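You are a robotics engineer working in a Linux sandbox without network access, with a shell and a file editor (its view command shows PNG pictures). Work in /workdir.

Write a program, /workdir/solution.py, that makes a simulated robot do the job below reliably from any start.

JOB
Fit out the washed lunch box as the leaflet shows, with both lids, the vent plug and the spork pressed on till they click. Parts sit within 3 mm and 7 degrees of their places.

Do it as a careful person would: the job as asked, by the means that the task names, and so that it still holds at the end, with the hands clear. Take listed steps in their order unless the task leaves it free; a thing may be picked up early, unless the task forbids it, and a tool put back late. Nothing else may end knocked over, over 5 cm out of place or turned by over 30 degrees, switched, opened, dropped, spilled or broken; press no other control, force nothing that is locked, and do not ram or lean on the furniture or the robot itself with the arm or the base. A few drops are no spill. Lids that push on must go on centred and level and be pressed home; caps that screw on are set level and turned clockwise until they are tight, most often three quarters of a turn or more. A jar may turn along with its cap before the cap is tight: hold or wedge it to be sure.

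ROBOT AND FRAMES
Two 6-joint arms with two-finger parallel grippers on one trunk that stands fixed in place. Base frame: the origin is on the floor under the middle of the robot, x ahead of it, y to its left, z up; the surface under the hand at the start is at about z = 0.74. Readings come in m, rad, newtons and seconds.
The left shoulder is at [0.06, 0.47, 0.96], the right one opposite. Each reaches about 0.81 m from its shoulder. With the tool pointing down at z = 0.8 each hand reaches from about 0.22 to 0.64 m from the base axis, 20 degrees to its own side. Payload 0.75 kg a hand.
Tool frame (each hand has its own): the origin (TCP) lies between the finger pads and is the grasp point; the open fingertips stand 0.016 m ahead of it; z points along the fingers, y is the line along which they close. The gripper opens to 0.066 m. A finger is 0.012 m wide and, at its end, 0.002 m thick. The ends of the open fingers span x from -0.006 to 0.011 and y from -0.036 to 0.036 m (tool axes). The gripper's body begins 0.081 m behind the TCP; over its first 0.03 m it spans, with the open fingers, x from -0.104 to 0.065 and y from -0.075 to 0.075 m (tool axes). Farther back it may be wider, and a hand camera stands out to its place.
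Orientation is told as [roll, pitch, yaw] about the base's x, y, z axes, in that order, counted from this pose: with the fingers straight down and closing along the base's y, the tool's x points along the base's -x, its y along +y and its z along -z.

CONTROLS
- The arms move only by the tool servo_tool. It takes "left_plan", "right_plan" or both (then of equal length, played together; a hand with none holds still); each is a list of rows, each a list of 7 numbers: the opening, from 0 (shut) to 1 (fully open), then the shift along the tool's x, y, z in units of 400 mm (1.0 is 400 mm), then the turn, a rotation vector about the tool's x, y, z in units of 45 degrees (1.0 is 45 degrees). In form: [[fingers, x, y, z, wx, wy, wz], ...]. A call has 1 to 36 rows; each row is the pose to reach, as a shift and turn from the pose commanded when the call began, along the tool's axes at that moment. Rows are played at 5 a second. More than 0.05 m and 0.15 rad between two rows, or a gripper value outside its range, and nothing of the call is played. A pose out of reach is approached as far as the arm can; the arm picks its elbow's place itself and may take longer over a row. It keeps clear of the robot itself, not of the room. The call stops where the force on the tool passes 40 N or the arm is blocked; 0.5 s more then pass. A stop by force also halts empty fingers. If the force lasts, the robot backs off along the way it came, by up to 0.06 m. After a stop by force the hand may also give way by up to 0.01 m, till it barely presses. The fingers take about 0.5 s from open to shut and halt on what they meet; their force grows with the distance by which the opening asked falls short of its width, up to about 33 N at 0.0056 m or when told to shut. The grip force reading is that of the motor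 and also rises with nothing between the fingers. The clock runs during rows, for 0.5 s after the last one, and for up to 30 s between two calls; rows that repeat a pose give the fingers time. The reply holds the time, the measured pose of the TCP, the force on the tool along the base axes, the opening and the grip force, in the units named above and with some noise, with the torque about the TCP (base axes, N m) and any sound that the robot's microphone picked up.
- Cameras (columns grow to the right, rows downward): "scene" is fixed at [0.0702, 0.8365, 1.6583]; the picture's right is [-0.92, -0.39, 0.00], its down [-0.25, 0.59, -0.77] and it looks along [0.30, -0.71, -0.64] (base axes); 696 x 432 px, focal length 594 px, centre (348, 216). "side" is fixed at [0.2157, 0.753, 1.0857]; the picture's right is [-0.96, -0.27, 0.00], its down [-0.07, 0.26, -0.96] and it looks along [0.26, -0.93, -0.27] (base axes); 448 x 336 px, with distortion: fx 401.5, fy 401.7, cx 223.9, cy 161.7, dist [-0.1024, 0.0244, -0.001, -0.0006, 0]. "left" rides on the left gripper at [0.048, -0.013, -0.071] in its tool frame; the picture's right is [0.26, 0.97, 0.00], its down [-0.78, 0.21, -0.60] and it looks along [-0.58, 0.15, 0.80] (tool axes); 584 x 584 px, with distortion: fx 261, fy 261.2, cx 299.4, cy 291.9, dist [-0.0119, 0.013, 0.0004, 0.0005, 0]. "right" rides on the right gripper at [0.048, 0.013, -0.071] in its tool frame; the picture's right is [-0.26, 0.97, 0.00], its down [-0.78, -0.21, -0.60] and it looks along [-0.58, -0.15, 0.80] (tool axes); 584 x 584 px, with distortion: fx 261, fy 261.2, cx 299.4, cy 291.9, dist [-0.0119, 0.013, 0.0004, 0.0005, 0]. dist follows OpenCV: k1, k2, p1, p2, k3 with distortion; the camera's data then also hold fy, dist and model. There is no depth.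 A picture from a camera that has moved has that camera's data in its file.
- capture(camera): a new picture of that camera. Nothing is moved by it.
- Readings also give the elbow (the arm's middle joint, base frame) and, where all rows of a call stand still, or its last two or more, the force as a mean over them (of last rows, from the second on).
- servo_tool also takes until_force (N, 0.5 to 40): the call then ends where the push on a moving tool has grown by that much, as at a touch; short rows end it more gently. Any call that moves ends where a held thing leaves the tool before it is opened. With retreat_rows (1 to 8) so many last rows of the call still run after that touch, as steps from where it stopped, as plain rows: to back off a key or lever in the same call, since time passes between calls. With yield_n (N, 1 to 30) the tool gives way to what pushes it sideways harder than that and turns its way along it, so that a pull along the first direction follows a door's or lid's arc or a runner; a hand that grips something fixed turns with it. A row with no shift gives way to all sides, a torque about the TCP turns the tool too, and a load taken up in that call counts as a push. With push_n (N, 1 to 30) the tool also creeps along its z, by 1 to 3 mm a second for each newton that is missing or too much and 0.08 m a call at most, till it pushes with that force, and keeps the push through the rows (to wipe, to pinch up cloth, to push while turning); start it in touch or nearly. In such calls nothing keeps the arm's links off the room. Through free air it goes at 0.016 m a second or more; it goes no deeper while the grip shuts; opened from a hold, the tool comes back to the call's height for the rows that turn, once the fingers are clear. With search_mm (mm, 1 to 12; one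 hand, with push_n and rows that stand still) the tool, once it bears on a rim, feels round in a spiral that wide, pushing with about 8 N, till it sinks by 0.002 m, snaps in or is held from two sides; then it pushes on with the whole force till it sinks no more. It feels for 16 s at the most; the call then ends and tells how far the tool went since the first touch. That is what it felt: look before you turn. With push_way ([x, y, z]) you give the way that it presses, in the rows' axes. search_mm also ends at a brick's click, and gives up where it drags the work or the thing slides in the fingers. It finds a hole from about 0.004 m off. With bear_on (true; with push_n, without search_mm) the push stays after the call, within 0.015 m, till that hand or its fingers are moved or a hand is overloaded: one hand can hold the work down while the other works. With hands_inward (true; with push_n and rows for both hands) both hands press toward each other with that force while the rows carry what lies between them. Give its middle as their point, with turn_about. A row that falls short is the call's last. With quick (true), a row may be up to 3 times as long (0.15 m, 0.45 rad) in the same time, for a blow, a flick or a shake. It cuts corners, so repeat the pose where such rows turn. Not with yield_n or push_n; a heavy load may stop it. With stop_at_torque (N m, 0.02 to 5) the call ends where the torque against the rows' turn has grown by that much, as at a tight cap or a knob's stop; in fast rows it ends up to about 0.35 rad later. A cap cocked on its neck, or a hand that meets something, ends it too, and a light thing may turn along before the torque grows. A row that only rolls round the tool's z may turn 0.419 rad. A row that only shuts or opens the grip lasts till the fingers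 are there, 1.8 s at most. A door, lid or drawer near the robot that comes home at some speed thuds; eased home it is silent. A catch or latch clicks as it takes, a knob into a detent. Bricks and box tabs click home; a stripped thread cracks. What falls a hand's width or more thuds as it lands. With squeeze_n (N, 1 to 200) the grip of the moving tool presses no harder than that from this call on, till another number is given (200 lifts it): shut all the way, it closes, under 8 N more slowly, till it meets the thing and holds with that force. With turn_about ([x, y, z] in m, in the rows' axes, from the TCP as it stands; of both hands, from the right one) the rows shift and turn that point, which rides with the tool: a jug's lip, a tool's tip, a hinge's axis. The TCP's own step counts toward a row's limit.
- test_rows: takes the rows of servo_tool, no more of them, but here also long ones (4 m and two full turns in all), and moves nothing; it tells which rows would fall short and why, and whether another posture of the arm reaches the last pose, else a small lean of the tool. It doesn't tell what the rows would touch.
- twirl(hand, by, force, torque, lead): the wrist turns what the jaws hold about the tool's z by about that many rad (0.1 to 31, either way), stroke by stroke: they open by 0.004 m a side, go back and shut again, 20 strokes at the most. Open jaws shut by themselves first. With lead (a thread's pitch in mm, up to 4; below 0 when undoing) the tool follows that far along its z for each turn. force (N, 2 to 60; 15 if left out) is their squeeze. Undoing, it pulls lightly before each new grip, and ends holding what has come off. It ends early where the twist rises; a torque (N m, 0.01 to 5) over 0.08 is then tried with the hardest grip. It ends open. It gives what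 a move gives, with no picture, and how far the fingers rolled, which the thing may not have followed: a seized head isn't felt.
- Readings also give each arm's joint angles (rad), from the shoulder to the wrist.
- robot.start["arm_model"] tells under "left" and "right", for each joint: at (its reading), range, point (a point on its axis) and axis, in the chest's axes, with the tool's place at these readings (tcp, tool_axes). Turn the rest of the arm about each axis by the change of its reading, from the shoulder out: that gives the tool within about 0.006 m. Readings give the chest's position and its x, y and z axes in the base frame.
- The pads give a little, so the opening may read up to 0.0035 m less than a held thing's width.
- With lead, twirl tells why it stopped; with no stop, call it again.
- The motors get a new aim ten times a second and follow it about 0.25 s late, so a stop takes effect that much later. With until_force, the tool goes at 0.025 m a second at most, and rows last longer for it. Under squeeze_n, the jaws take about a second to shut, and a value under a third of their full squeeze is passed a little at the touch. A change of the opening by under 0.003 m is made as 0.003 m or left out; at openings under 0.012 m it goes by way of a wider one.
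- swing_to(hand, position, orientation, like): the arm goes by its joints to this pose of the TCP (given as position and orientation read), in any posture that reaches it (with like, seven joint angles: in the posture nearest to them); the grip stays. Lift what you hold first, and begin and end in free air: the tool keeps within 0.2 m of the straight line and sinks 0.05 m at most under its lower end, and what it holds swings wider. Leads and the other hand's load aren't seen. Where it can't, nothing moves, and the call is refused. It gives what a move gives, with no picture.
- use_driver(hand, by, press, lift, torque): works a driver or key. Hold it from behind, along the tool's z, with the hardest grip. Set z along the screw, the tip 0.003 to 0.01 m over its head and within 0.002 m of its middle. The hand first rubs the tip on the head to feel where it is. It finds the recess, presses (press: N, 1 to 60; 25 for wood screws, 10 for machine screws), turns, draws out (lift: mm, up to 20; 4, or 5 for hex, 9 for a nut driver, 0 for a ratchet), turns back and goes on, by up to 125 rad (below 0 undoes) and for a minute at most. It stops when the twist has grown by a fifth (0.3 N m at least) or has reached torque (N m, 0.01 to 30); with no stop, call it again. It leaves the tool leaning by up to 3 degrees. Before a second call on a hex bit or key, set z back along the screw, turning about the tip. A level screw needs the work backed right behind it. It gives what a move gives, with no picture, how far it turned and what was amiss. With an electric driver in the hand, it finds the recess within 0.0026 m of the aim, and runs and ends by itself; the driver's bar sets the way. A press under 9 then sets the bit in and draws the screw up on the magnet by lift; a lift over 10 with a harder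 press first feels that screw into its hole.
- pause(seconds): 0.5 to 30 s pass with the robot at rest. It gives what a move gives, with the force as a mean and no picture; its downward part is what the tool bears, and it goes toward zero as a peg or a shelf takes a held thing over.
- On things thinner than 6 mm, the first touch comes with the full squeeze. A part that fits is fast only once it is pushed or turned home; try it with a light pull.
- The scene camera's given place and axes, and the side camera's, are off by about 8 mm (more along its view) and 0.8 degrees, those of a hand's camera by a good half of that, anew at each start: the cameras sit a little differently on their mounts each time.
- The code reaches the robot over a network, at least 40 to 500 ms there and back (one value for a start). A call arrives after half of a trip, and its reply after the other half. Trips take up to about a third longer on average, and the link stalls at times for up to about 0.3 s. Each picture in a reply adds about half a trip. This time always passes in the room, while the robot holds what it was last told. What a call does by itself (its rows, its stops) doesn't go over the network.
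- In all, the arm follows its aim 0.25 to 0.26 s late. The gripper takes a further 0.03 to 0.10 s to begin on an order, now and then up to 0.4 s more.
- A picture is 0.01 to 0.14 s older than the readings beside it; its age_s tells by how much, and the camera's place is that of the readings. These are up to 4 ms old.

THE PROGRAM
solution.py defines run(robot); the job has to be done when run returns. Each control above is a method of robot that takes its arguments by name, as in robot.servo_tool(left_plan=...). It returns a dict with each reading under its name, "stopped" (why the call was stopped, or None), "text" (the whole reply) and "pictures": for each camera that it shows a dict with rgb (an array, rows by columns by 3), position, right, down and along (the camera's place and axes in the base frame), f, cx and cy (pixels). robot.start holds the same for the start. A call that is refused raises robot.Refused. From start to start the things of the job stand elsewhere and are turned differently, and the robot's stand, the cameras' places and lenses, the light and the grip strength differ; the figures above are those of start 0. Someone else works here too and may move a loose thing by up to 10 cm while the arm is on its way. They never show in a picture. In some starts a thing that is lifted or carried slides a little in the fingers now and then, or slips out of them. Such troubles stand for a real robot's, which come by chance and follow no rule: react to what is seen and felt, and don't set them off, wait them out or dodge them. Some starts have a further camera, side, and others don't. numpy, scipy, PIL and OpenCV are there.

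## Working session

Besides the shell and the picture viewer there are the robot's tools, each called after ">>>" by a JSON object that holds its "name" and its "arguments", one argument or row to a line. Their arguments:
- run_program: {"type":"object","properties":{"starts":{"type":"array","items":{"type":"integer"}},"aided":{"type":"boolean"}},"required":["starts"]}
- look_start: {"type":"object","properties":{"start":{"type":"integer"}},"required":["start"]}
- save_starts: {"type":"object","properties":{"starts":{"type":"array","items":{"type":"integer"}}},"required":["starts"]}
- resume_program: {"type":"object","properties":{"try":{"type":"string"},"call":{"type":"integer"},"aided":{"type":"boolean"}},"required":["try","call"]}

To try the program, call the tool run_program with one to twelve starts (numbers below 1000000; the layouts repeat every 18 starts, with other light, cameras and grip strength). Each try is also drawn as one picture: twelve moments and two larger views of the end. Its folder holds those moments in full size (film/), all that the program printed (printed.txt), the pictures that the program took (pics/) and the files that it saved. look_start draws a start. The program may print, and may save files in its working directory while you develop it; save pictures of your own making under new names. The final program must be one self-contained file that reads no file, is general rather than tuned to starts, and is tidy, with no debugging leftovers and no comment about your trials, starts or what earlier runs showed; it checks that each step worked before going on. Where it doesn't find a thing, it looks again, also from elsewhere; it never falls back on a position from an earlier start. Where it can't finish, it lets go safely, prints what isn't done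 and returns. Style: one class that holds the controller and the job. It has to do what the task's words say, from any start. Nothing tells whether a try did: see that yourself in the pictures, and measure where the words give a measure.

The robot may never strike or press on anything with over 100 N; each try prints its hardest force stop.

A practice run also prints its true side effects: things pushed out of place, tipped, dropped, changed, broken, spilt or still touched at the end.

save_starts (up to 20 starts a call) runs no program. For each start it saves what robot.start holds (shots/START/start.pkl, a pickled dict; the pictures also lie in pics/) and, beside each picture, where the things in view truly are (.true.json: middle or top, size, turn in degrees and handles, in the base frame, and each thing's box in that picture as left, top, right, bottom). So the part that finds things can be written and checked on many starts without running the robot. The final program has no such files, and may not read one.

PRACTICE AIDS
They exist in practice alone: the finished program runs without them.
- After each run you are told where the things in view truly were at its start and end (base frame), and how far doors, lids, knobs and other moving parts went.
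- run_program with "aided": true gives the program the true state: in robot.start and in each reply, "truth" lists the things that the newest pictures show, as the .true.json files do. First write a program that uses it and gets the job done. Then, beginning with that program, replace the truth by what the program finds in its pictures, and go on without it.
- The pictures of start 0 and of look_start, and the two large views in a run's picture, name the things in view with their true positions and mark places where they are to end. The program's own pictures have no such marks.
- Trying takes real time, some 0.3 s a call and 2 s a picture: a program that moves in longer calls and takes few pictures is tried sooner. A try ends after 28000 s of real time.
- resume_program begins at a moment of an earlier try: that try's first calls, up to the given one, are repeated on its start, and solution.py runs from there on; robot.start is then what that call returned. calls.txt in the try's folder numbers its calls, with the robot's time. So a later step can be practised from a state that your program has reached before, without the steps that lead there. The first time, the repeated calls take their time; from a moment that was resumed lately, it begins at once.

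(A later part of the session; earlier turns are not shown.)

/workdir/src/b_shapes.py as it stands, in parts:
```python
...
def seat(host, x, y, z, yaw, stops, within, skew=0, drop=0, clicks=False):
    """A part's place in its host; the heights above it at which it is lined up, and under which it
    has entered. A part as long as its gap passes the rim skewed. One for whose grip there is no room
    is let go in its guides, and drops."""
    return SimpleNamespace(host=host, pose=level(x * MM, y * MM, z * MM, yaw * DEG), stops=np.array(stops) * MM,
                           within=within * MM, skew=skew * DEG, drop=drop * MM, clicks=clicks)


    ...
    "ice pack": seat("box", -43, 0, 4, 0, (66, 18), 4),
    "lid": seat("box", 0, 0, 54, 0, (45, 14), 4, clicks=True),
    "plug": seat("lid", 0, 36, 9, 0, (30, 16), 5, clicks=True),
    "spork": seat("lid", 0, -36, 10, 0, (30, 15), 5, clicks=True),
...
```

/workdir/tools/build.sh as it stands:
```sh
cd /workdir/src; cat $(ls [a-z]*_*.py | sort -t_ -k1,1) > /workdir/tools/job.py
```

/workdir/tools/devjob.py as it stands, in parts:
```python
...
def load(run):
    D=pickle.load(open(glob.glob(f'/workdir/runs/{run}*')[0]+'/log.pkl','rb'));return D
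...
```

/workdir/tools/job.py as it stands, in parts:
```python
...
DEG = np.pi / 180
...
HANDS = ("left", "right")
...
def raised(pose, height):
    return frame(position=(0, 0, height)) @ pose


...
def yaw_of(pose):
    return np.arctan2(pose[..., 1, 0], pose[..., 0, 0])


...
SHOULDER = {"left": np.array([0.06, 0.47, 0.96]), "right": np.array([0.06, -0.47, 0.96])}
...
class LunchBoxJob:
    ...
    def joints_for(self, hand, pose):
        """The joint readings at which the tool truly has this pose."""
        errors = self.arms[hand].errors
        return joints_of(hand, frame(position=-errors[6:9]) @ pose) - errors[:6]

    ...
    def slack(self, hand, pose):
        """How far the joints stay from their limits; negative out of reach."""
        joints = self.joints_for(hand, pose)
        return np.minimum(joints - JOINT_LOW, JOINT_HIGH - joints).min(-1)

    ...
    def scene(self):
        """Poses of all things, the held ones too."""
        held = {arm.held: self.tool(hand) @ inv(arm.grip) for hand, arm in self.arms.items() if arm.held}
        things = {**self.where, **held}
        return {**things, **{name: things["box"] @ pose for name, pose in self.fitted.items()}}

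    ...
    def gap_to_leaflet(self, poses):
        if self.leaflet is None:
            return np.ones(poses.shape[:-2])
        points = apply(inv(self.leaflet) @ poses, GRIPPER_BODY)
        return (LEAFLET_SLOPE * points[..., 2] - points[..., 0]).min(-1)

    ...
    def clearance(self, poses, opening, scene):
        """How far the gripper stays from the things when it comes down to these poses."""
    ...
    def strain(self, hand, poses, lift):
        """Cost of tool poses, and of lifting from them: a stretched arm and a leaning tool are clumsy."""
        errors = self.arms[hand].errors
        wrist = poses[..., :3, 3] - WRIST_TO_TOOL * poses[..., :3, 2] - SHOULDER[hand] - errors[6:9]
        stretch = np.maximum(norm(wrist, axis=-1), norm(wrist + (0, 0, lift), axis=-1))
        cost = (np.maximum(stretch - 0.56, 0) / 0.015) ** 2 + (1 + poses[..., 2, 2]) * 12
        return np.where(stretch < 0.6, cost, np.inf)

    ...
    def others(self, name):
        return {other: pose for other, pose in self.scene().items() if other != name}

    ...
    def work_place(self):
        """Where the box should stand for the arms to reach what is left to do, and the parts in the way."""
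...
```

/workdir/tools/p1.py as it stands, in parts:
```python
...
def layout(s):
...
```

```bash
cd /workdir/tools; cat p1.py; ls ../shots | head -30
```

```text
from devjob import *
import json
def layout(s):
    T={}
    for f in glob.glob(f'/workdir/shots/{s}/pics/*.true.json'):
        for t in json.load(open(f))['things']: T[t['name']]=t
    J=LunchBoxJob(SimpleNamespace(start=pickle.load(open(f'/workdir/shots/{s}/start.pkl','rb'))))
    for n in SHAPES:
        p=tpose(list(T.values()),n)
        if p is not None: J.where[n]=p
    if 'rack' not in J.where: J.where['rack']=J.where['long divider']@frame(position=(0,-.02,-.01))
    J.table_edge=level(min(p[0,3] for p in J.where.values()).clip(.3,.33)-.07,0);J.leaflet=level(.71,0)
    return J
def ln(p): return '%s%d/%.0f'%(p.hand[0].upper(),round(np.degrees(np.arcsin(p.grip[2,0]))),p.cost) if p else 'NONE'
if __name__=='__main__':
  for s in map(int,sys.argv[1:] or range(18)):
    J=layout(s);t=time.time();B,way=J.work_place();o=''
    if B is not None:
        for n in way:
            sp,p=J.resting_place(n,B);o+=f' [{n} {ln(p)}]'
            if p:J.where[n]=sp
        o+=' box '+ln(J.plan('box',B,.03,J.picks('box')))+' (%.2f %.2f %d)'%(B[0,3],B[1,3],yaw_of(B)/DEG);J.where['box']=B
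    for n in SEATS:
        if n not in J.where: o+=' |?';continue
        p=J.plan(n,J.seat_pose(n),SEATS[n].stops[0],J.picks(n));o+=' |'+n[:2]+' '+ln(p)
        if n in SMALL_PARTS and (not p or p.cost>12):
            sp,p=J.resting_place(n,J.where['box']);o+='>'+ln(p)
            if p:J.where[n]=sp;o+='>'+ln(J.plan(n,J.seat_pose(n),SEATS[n].stops[0],J.picks(n)))
        J.fitted[n]=inv(J.where['box'])@J.seat_pose(n);del J.where[n]
    print(s,o,'%.0fs'%(time.time()-t),flush=True)
0
1
10
11
12
13
14
15
16
17
2
3
4
5
6
7
8
9
```

```bash
cd /workdir; python - <<'E'
p='src/b_shapes.py';s=open(p).read()
s=s.replace('''"lid": seat("box", 0, 0, 54, 0, (45, 14), 4, clicks=True),
    "plug": seat("lid", 0, 36, 9, 0, (30, 16), 5, clicks=True),''','''"lid": seat("box", 0, 0, 54.5, 0, (45, 14), 4, clicks=True),
    "plug": seat("lid", 0, 36, 10, 0, (30, 14), 7.2, clicks=True),''')
open(p,'w').write(s)
E
sh tools/build.sh; cd tools; sed -i "s/J.plan(n,J.seat_pose(n),SEATS\[n\].stops\[0\],J.picks(n))/J.plan_fitting(n)/g" p1.py; (python p1.py 0 1 2 3 4 5 6 7 8 > /tmp/a.txt 2>&1 & python p1.py 9 10 11 12 13 14 15 16 17 > /tmp/b.txt 2>&1; wait); cat /tmp/a.txt /tmp/b.txt
python - <<'E'
from p1 import *
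for s in range(18):
    J=layout(s);o=''
    for n in ('box','rack','long divider','short divider','lid','spork','pot','pot lid','ice pack','plug'):
        if n not in J.where: o+=' ?';continue
        P=J.where[n];h=min(HANDS,key=lambda h:norm(P[:2,3]-SHOULDER[h][:2]));d=P[:2,3]-SHOULDER[h][:2]
        o+=' %s %.2f,%.2f r%.2f'%(n[:2],P[0,3],P[1,3],norm(d))
        if n=='long divider': o+=' phi%d'%(abs((yaw_of(P)-np.arctan2(d[1],d[0]))/DEG+90)%180-90)
    print(s,o)
E
```

```text
0  [pot lid L0/0] box L-15/1 (0.32 0.03 90) |po L0/1 |po L0/0 |lo L15/3 |sh L-10/3 |ic L0/1 |li R-5/0 |pl R-5/0 |sp R5/1 3s
1  [ice pack L0/5] box R0/1 (0.34 0.01 90) |po R-20/2 |po L0/0 |lo NONE |sh L-20/5 |ic L-5/2 |li R-5/0 |pl L-10/0 |sp R-5/1 2s
2  [pot R0/0] [plug L0/0] box R-15/1 (0.38 0.01 -150) |po R0/1 |po R0/0 |lo NONE |sh L30/12 |ic L-5/2 |li R-10/0 |pl L-15/1 |sp R15/3 3s
3  box R10/2 (0.37 0.03 29) |po L-10/1 |po L-30/7 |lo L0/0 |sh L0/2 |ic L0/1 |li R-10/1 |pl R-45/8 |sp R0/1 2s
4  box R-5/0 (0.34 0.04 0) |po L-5/1 |po L-5/1 |lo L-5/1 |sh L0/2 |ic L0/1 |li R20/3 |pl L-5/1 |sp R0/1 3s
5  [plug L-5/0] box R0/0 (0.37 0.01 0) |po L-15/1 |po R-10/1 |lo L0/1 |sh L5/4 |ic L0/1 |li R10/1 |pl L0/0 |sp R0/1 2s
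6  [pot lid L0/0] box R5/1 (0.31 0.01 90) |po R15/1 |po L0/0 |lo L-5/1 |sh L0/2 |ic L0/1 |li R0/0 |pl R0/0 |sp R0/1 1s
7  box R-5/0 (0.34 -0.06 90) |po L-5/1 |po NONE>NONE |lo NONE |sh L-25/6 |ic NONE>L0/0>R15/6 |li R0/0 |pl L-10/0 |sp R0/1 3s
8  [plug L0/0] box R0/0 (0.37 0.03 0) |po L-15/1 |po R-10/1 |lo NONE |sh NONE |ic L0/1 |li R15/2 |pl L0/0 |sp R0/1 2s
9  [pot L0/0] [plug L0/0] box R0/0 (0.31 0.01 90) |po L0/1 |po L0/0 |lo L-10/2 |sh L0/2 |ic L0/1 |li R0/1 |pl L0/0 |sp R0/1 3s
10  [pot lid L0/0] [plug L-10/1] box R5/1 (0.36 -0.01 59) |po L-5/1 |po L-5/1 |lo NONE |sh L15/4 |ic L-10/2 |li R0/0 |pl L0/0 |sp R0/1 2s
11  [pot lid L0/0] box R0/0 (0.31 0.03 90) |po R-20/2 |po L0/0 |lo L-20/10 |sh L-15/4 |ic L0/1 |li R-5/0 |pl R0/0 |sp R0/1 3s
12  box R0/0 (0.31 0.01 90) |po L30/5 |po L0/0 |lo L-5/1 |sh L0/2 |ic L0/1 |li R0/1 |pl R0/0 |sp R0/1 1s
13  [ice pack R0/0] box R0/1 (0.31 0.04 90) |po R20/2 |po L40/11 |lo L0/0 |sh L0/2 |ic R0/1 |li R-10/0 |pl R0/0 |sp R5/1 1s
14  box R-5/0 (0.34 0.03 90) |po L-5/1 |po L0/0 |lo L-20/6 |sh L-15/3 |ic L0/1 |li R-5/0 |pl R0/0 |sp R5/1 3s
15  box R0/0 (0.34 -0.03 180) |po L0/1 |po L0/0 |lo L-5/0 |sh L0/2 |ic L10/3 |li R0/0 |pl R-30/3 |sp R0/1 3s
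16  [pot lid L0/0] box R0/0 (0.38 0.00 -164) |po L0/1 |po L0/0 |lo L-20/7 |sh L-15/3 |ic L-10/2 |li R-10/0 |pl R-5/0 |sp R-20/3 2s
17  [pot lid L0/0] box R-5/0 (0.34 0.03 90) |po L-25/5 |po L0/0 |lo L15/4 |sh L0/2 |ic L0/1 |li R-15/1 |pl R-5/0 |sp R5/1 2s
0  bo 0.52,-0.02 r0.64 ra 0.57,0.14 r0.60 lo 0.59,0.15 r0.61 phi-38 sh 0.55,0.14 r0.59 li 0.52,-0.39 r0.47 sp 0.31,-0.21 r0.36 po 0.37,0.21 r0.40 po 0.33,0.02 r0.52 ic 0.45,0.24 r0.45 pl 0.51,-0.12 r0.57
1  bo 0.53,-0.10 r0.60 ra 0.55,0.10 r0.61 lo 0.57,0.10 r0.63 phi-68 sh 0.53,0.10 r0.60 li 0.52,-0.29 r0.49 sp 0.34,-0.30 r0.33 po 0.36,-0.13 r0.45 po 0.53,0.26 r0.51 ic 0.35,-0.04 r0.52 pl 0.45,0.04 r0.58
2  bo 0.61,-0.11 r0.66 ra 0.61,0.08 r0.67 lo 0.63,0.09 r0.69 phi-53 sh 0.59,0.08 r0.66 li 0.58,-0.37 r0.53 sp 0.43,-0.27 r0.42 po 0.38,-0.02 r0.55 po 0.40,-0.10 r0.50 ic 0.57,0.25 r0.56 pl 0.41,0.09 r0.52
3  bo 0.45,-0.04 r0.59 ra 0.53,0.20 r0.54 lo 0.55,0.20 r0.56 phi-73 sh 0.51,0.21 r0.52 li 0.56,-0.31 r0.52 sp 0.32,-0.21 r0.37 po 0.37,0.37 r0.33 po 0.60,0.08 r0.67 ic 0.33,0.14 r0.43 pl 0.62,-0.03 r0.72
4  bo 0.46,-0.06 r0.58 ra 0.54,0.18 r0.56 lo 0.56,0.18 r0.57 phi-53 sh 0.52,0.18 r0.54 li 0.64,-0.34 r0.60 sp 0.43,-0.30 r0.41 po 0.45,0.29 r0.43 po 0.36,0.15 r0.44 ic 0.32,0.26 r0.33 pl 0.29,-0.07 r0.46
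5  bo 0.51,-0.04 r0.62 ra 0.51,0.15 r0.55 lo 0.53,0.15 r0.57 phi-55 sh 0.49,0.15 r0.53 li 0.50,-0.27 r0.49 sp 0.36,-0.23 r0.39 po 0.42,0.13 r0.50 po 0.35,-0.10 r0.47 ic 0.52,0.33 r0.48 pl 0.41,0.02 r0.57
6  bo 0.54,-0.14 r0.59 ra 0.45,0.06 r0.57 lo 0.47,0.06 r0.58 phi-32 sh 0.43,0.05 r0.56 li 0.50,-0.37 r0.45 sp 0.36,-0.38 r0.32 po 0.38,-0.14 r0.46 po 0.34,0.12 r0.44 ic 0.50,0.19 r0.52 pl 0.28,-0.29 r0.28
7  bo 0.45,-0.06 r0.56 ra 0.60,0.12 r0.64 lo 0.62,0.13 r0.66 phi-50 sh 0.58,0.12 r0.63 li 0.54,-0.30 r0.50 sp 0.34,-0.31 r0.33 po 0.41,0.33 r0.38 po 0.60,0.00 r0.72 ic 0.38,0.16 r0.45 pl 0.40,0.07 r0.52
8  bo 0.50,-0.09 r0.58 ra 0.61,0.09 r0.67 lo 0.63,0.09 r0.68 phi-67 sh 0.59,0.10 r0.64 li 0.57,-0.35 r0.52 sp 0.33,-0.22 r0.37 po 0.55,0.23 r0.54 po 0.36,-0.10 r0.47 ic 0.36,0.19 r0.41 pl 0.39,0.03 r0.55
9  bo 0.53,-0.12 r0.59 ra 0.54,0.17 r0.57 lo 0.56,0.16 r0.59 phi-68 sh 0.52,0.17 r0.55 li 0.51,-0.39 r0.45 sp 0.34,-0.24 r0.36 po 0.29,0.05 r0.47 po 0.44,0.07 r0.55 ic 0.44,0.32 r0.41 pl 0.35,0.01 r0.54
10  bo 0.51,-0.09 r0.59 ra 0.56,0.12 r0.61 lo 0.58,0.12 r0.62 phi-69 sh 0.54,0.13 r0.59 li 0.48,-0.30 r0.45 sp 0.33,-0.25 r0.35 po 0.32,0.12 r0.43 po 0.33,0.02 r0.52 ic 0.43,0.32 r0.40 pl 0.36,-0.05 r0.52
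11  bo 0.45,-0.07 r0.56 ra 0.57,0.13 r0.61 lo 0.59,0.12 r0.63 phi-59 sh 0.55,0.13 r0.59 li 0.52,-0.36 r0.47 sp 0.35,-0.24 r0.37 po 0.33,-0.11 r0.45 po 0.30,-0.02 r0.51 ic 0.47,0.27 r0.45 pl 0.48,-0.20 r0.50
12  bo 0.42,-0.11 r0.51 ra 0.44,0.06 r0.56 lo 0.46,0.06 r0.57 phi-44 sh 0.41,0.06 r0.54 li 0.63,-0.39 r0.57 sp 0.41,-0.26 r0.41 po 0.56,0.02 r0.67 po 0.34,0.21 r0.38 ic 0.47,0.19 r0.50 pl 0.31,-0.27 r0.32
13  bo 0.53,-0.13 r0.58 ra 0.43,0.13 r0.51 lo 0.45,0.13 r0.52 phi-30 sh 0.41,0.12 r0.50 li 0.64,-0.38 r0.58 sp 0.41,-0.20 r0.44 po 0.31,-0.16 r0.40 po 0.61,0.05 r0.69 ic 0.36,-0.02 r0.54 pl 0.34,-0.10 r0.46
14  bo 0.46,-0.10 r0.55 ra 0.59,0.16 r0.61 lo 0.60,0.16 r0.63 phi-49 sh 0.56,0.16 r0.59 li 0.54,-0.32 r0.51 sp 0.38,-0.29 r0.37 po 0.48,0.09 r0.57 po 0.44,0.28 r0.43 ic 0.40,0.18 r0.45 pl 0.34,-0.41 r0.29
15  bo 0.41,-0.07 r0.53 ra 0.53,0.16 r0.56 lo 0.55,0.17 r0.57 phi-33 sh 0.51,0.15 r0.55 li 0.47,-0.35 r0.43 sp 0.30,-0.27 r0.31 po 0.34,0.32 r0.31 po 0.39,0.14 r0.47 ic 0.30,0.12 r0.42 pl 0.61,-0.10 r0.67
16  bo 0.53,-0.07 r0.62 ra 0.56,0.12 r0.61 lo 0.58,0.12 r0.62 phi-58 sh 0.54,0.12 r0.59 li 0.63,-0.36 r0.58 sp 0.34,-0.18 r0.40 po 0.41,0.13 r0.49 po 0.36,0.02 r0.55 ic 0.50,0.31 r0.47 pl 0.56,-0.21 r0.57
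17  bo 0.55,-0.17 r0.57 ra 0.54,0.14 r0.58 lo 0.56,0.14 r0.60 phi-70 sh 0.52,0.15 r0.56 li 0.64,-0.42 r0.58 sp 0.36,-0.25 r0.37 po 0.55,0.03 r0.66 po 0.40,0.03 r0.56 ic 0.42,0.22 r0.44 pl 0.43,-0.04 r0.57
```

```bash
cd /workdir/tools; python - <<'E'
from p1 import *
for s,n in ((7,'pot lid'),(13,'pot lid'),(3,'plug')):
  J=layout(s);B,way=J.work_place();J.where['box']=B;how=HANDLING[n]
  print(s,J.where[n][:3,3]*1000)
  for h in HANDS:
    tools=((J.where[n]@SHAPES[n].turns)[:,None]@how.grips).reshape(-1,4,4)
    c=J.strain(h,tools,LIFT);t=tools[np.isfinite(c)];c=c[np.isfinite(c)]
    for T,cc in sorted(zip(t,c),key=lambda a:a[1])[:14]:
        print(h,'lean %.0f'%np.degrees(np.arcsin(-T[2,0])),'cost %.1f'%cc,'slack %.2f'%J.slack(h,T),'roll %.2f'%J.joints_for(h,T)[5],'leaf %.3f'%J.gap_to_leaflet(T),'table %.1f'%(J.clearance(T[None],how.width+how.gap,{})[0]*1000),'things %.1f'%(J.clearance(T[None],how.width+how.gap,J.others(n))[0]*1000))
E
```

```text
7 [605.   1. 740.]
left lean -45 cost 4.0 slack -0.22 roll 2.97 leaf 0.123 table -10.0 things -10.0
left lean -45 cost 4.4 slack -0.01 roll -2.48 leaf 0.105 table -10.0 things -22.0
left lean 45 cost 4.5 slack -0.00 roll -0.16 leaf 0.111 table 1.9 things -7.5
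left lean -40 cost 5.0 slack -0.28 roll 3.03 leaf 0.116 table 2.0 things -8.6
left lean 45 cost 5.0 slack -0.02 roll 0.62 leaf 0.099 table 1.9 things -7.6
left lean -45 cost 5.1 slack -0.03 roll 2.30 leaf 0.141 table -10.0 things -10.0
left lean -40 cost 5.8 slack -0.05 roll -2.66 leaf 0.100 table 2.0 things -9.5
left lean 45 cost 5.9 slack -0.05 roll -0.80 leaf 0.126 table 1.9 things 1.9
left lean 40 cost 6.1 slack -0.05 roll -0.11 leaf 0.100 table 2.1 things -4.8
left lean -40 cost 6.9 slack -0.08 roll 2.50 leaf 0.133 table 2.0 things 2.0
left lean 40 cost 7.0 slack -0.07 roll 0.45 leaf 0.091 table 2.1 things -6.4
left lean -45 cost 7.8 slack -0.11 roll -2.11 leaf 0.087 table -10.0 things -22.0
left lean -35 cost 7.9 slack -0.31 roll 3.06 leaf 0.109 table 2.2 things -3.0
left lean 40 cost 8.2 slack -0.11 roll -0.61 leaf 0.114 table 2.1 things 2.1
right lean -45 cost 4.1 slack -0.16 roll -2.91 leaf 0.124 table -10.0 things -10.0
right lean -45 cost 4.5 slack -0.01 roll 2.54 leaf 0.106 table -10.0 things -10.0
right lean 45 cost 4.7 slack -0.01 roll 0.22 leaf 0.111 table 1.9 things 1.9
right lean 45 cost 5.1 slack -0.02 roll -0.57 leaf 0.099 table 1.9 things 1.9
right lean -40 cost 5.3 slack -0.23 roll -2.98 leaf 0.117 table 2.0 things 2.0
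right lean -45 cost 5.6 slack -0.05 roll -2.28 leaf 0.142 table -10.0 things -10.0
right lean -40 cost 6.0 slack -0.06 roll 2.70 leaf 0.101 table 2.0 things 2.0
right lean 45 cost 6.4 slack -0.06 roll 0.82 leaf 0.127 table 1.9 things 1.9
right lean 40 cost 6.5 slack -0.06 roll 0.15 leaf 0.101 table 2.1 things 2.1
right lean 40 cost 7.2 slack -0.08 roll -0.41 leaf 0.091 table 2.1 things 2.1
right lean -40 cost 7.5 slack -0.10 roll -2.48 leaf 0.134 table 2.0 things 2.0
right lean -45 cost 7.7 slack -0.10 roll 2.14 leaf 0.090 table -10.0 things -10.0
right lean -35 cost 8.4 slack -0.27 roll -3.02 leaf 0.110 table 2.2 things 2.2
right lean 45 cost 8.7 slack -0.12 roll -0.96 leaf 0.090 table 1.9 things 1.9
13 [606.  48. 740.]
left lean -35 cost 2.4 slack -0.38 roll -3.13 leaf 0.108 table 2.2 things -6.7
left lean -35 cost 2.8 slack 0.05 roll 2.61 leaf 0.125 table 2.2 things -8.9
left lean 40 cost 2.8 slack 0.09 roll 0.02 leaf 0.099 table 2.1 things 2.1
left lean -40 cost 2.8 slack 0.08 roll -2.43 leaf 0.099 table 2.0 things -9.5
left lean -40 cost 2.8 slack -0.38 roll -3.13 leaf 0.115 table 2.0 things -9.5
left lean -40 cost 2.8 slack 0.08 roll 2.45 leaf 0.132 table 2.0 things -9.5
left lean 35 cost 2.8 slack 0.05 roll 0.01 leaf 0.089 table 2.2 things 2.2
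left lean -35 cost 2.8 slack 0.04 roll -2.60 leaf 0.093 table 2.2 things -8.4
left lean 40 cost 2.9 slack 0.07 roll -0.66 leaf 0.113 table 2.1 things 2.1
left lean 40 cost 2.9 slack 0.07 roll 0.68 leaf 0.090 table 2.1 things 2.1
left lean 35 cost 3.4 slack 0.03 roll -0.50 leaf 0.101 table 2.2 things 2.2
left lean 35 cost 3.5 slack 0.03 roll 0.52 leaf 0.081 table 2.2 things 2.2
left lean 45 cost 3.5 slack -0.03 roll 0.03 leaf 0.110 table 1.9 things 1.9
left lean 45 cost 3.5 slack 0.10 roll -0.92 leaf 0.125 table 1.9 things 1.9
3 [621. -26. 740.]
left lean -45 cost 10.2 slack -0.37 roll 3.12 leaf 0.107 table -1.5 things -7.7
right lean -45 cost 3.7 slack -0.12 roll -2.87 leaf 0.116 table -1.5 things -1.5
right lean -45 cost 3.9 slack 0.03 roll 2.54 leaf 0.097 table -1.5 things -1.5
right lean 45 cost 4.0 slack 0.03 roll 0.25 leaf 0.102 table 10.4 things 10.4
right lean 45 cost 4.3 slack 0.02 roll -0.56 leaf 0.089 table 10.4 things 10.4
right lean -40 cost 4.3 slack -0.21 roll -2.96 leaf 0.108 table 10.5 things 10.5
right lean -45 cost 4.7 slack -0.00 roll -2.24 leaf 0.131 table -1.5 things -5.5
right lean -40 cost 4.7 slack -0.01 roll 2.71 leaf 0.091 table 10.5 things 10.5
right lean 40 cost 5.2 slack -0.01 roll 0.17 leaf 0.091 table 10.6 things 10.6
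right lean 45 cost 5.4 slack -0.02 roll 0.85 leaf 0.118 table 10.4 things 3.9
right lean 40 cost 5.7 slack -0.03 roll -0.41 leaf 0.080 table 10.6 things 10.6
right lean -45 cost 6.1 slack -0.05 roll 2.12 leaf 0.081 table -1.5 things -1.5
right lean -40 cost 6.2 slack -0.05 roll -2.44 leaf 0.123 table 10.5 things -4.9
right lean -35 cost 6.7 slack -0.25 roll -3.00 leaf 0.100 table 10.7 things 10.7
right lean 45 cost 7.0 slack -0.06 roll -0.98 leaf 0.080 table 10.4 things 10.4
```

```bash
cd /workdir; ls shots/7/pics; python - <<'E'
import cv2,numpy as np,glob
ims=[cv2.imread(f) for f in sorted(glob.glob('/workdir/shots/7/pics/*scene.png'))+sorted(glob.glob('/workdir/shots/8/pics/*scene.png'))]
cv2.imwrite('/workdir/view/a.png',np.vstack([cv2.resize(i[100:400,150:650],None,fx=2,fy=2,interpolation=cv2.INTER_CUBIC) for i in ims]))
E
```

```text
000_left.json
000_left.png
000_left.true.json
000_right.json
000_right.png
000_right.true.json
000_scene.json
000_scene.png
000_scene.true.json
000_side.json
000_side.png
000_side.true.json
```

View /workdir/view/a.png

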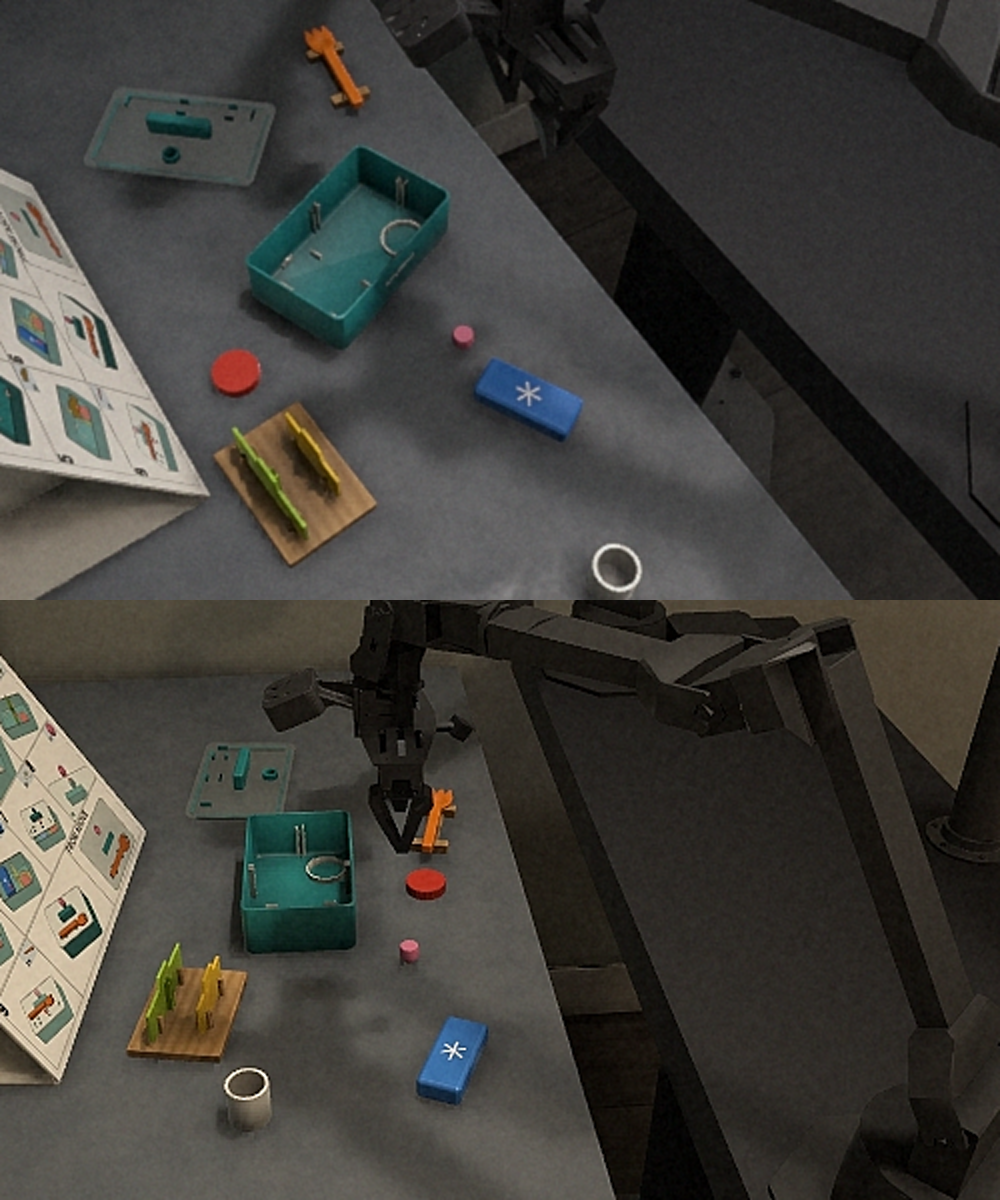

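```bash
cd /workdir/tools; python - <<'E'
from p1 import *
np.set_printoptions(precision=3)
S=pickle.load(open('/workdir/shots/7/start.pkl','rb'))
for j in S['arm_model']['left']['joints'] if isinstance(S['arm_model']['left'],dict) and 'joints' in S['arm_model']['left'] else [S['arm_model']['left']]: print(j)
J=layout(7);n='pot lid';how=HANDLING[n];h='right'
tools=((J.where[n]@SHAPES[n].turns)[:,None]@how.grips).reshape(-1,4,4)
c=J.strain(h,tools,LIFT);t=tools[np.isfinite(c)];c=c[np.isfinite(c)]
for T,cc in sorted(zip(t,c),key=lambda a:a[1])[:8]: print(np.degrees(np.arcsin(-T[2,0])).round(),J.joints_for(h,T),J.joints_for(h,raised(T,.03)))
E
```

```text
{'at': [0.95853, 0.53966, 0.0, 0.90897, 0.00017, 1.71007, 0.95295], 'range': [[-3.05433, 3.05433], [-1.81514, 1.22173], [0.0, 0.0], [0.03491, 3.10669], [-3.05433, 3.05433], [-1.8326, 2.19911], [-3.05433, 3.05433]], 'point': [[0.06, 0.47, -0.048], [0.06, 0.47, 0.0], [0.06, 0.47, 0.0], [0.178, 0.302, 0.2268], [0.292, 0.1396, 0.2511], [0.3491, 0.0584, 0.2633], [0.348, 0.0598, 0.1586]], 'axis': [[0.0, 0.0, -1.0], [0.8184, 0.5747, 0.0], [0.0, 0.0, 0.0], [0.8184, 0.5747, 0.0], [-0.5704, 0.8123, -0.1218], [0.8184, 0.5747, -0.0001], [0.01, -0.014, 0.9999]], 'slides': [False, False, False, False, False, False, False], 'tcp': [0.3472, 0.0612, 0.0636], 'tool_axes': [[-0.9999, 0.0047, 0.0093], [0.0048, 0.9999, 0.014], [-0.0092, 0.014, -0.9999]]}
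-45.0 [ 0.731  1.156  0.872 -0.183  0.335 -2.908] [ 0.731  1.091  0.898 -0.165  0.374 -2.928]
-45.0 [0.661 1.172 0.839 0.461 0.399 2.536] [0.661 1.106 0.867 0.424 0.433 2.577]
45.0 [ 0.73   1.169  0.828 -0.167  0.366  0.216] [ 0.73   1.104  0.854 -0.152  0.405  0.199]
45.0 [ 0.663  1.185  0.795  0.427  0.427 -0.567] [ 0.663  1.12   0.821  0.395  0.462 -0.532]
-40.0 [ 0.729  1.198  0.739 -0.109  0.511 -2.983] [ 0.729  1.134  0.763 -0.102  0.55  -2.991]
-45.0 [ 0.798  1.207  0.766 -0.621  0.511 -2.282] [ 0.798  1.14   0.796 -0.586  0.541 -2.323]
-40.0 [0.666 1.215 0.702 0.293 0.56  2.705] [0.666 1.151 0.728 0.277 0.596 2.725]
45.0 [ 0.795  1.221  0.719 -0.586  0.536  0.817] [ 0.795  1.155  0.749 -0.554  0.567  0.78 ]
```

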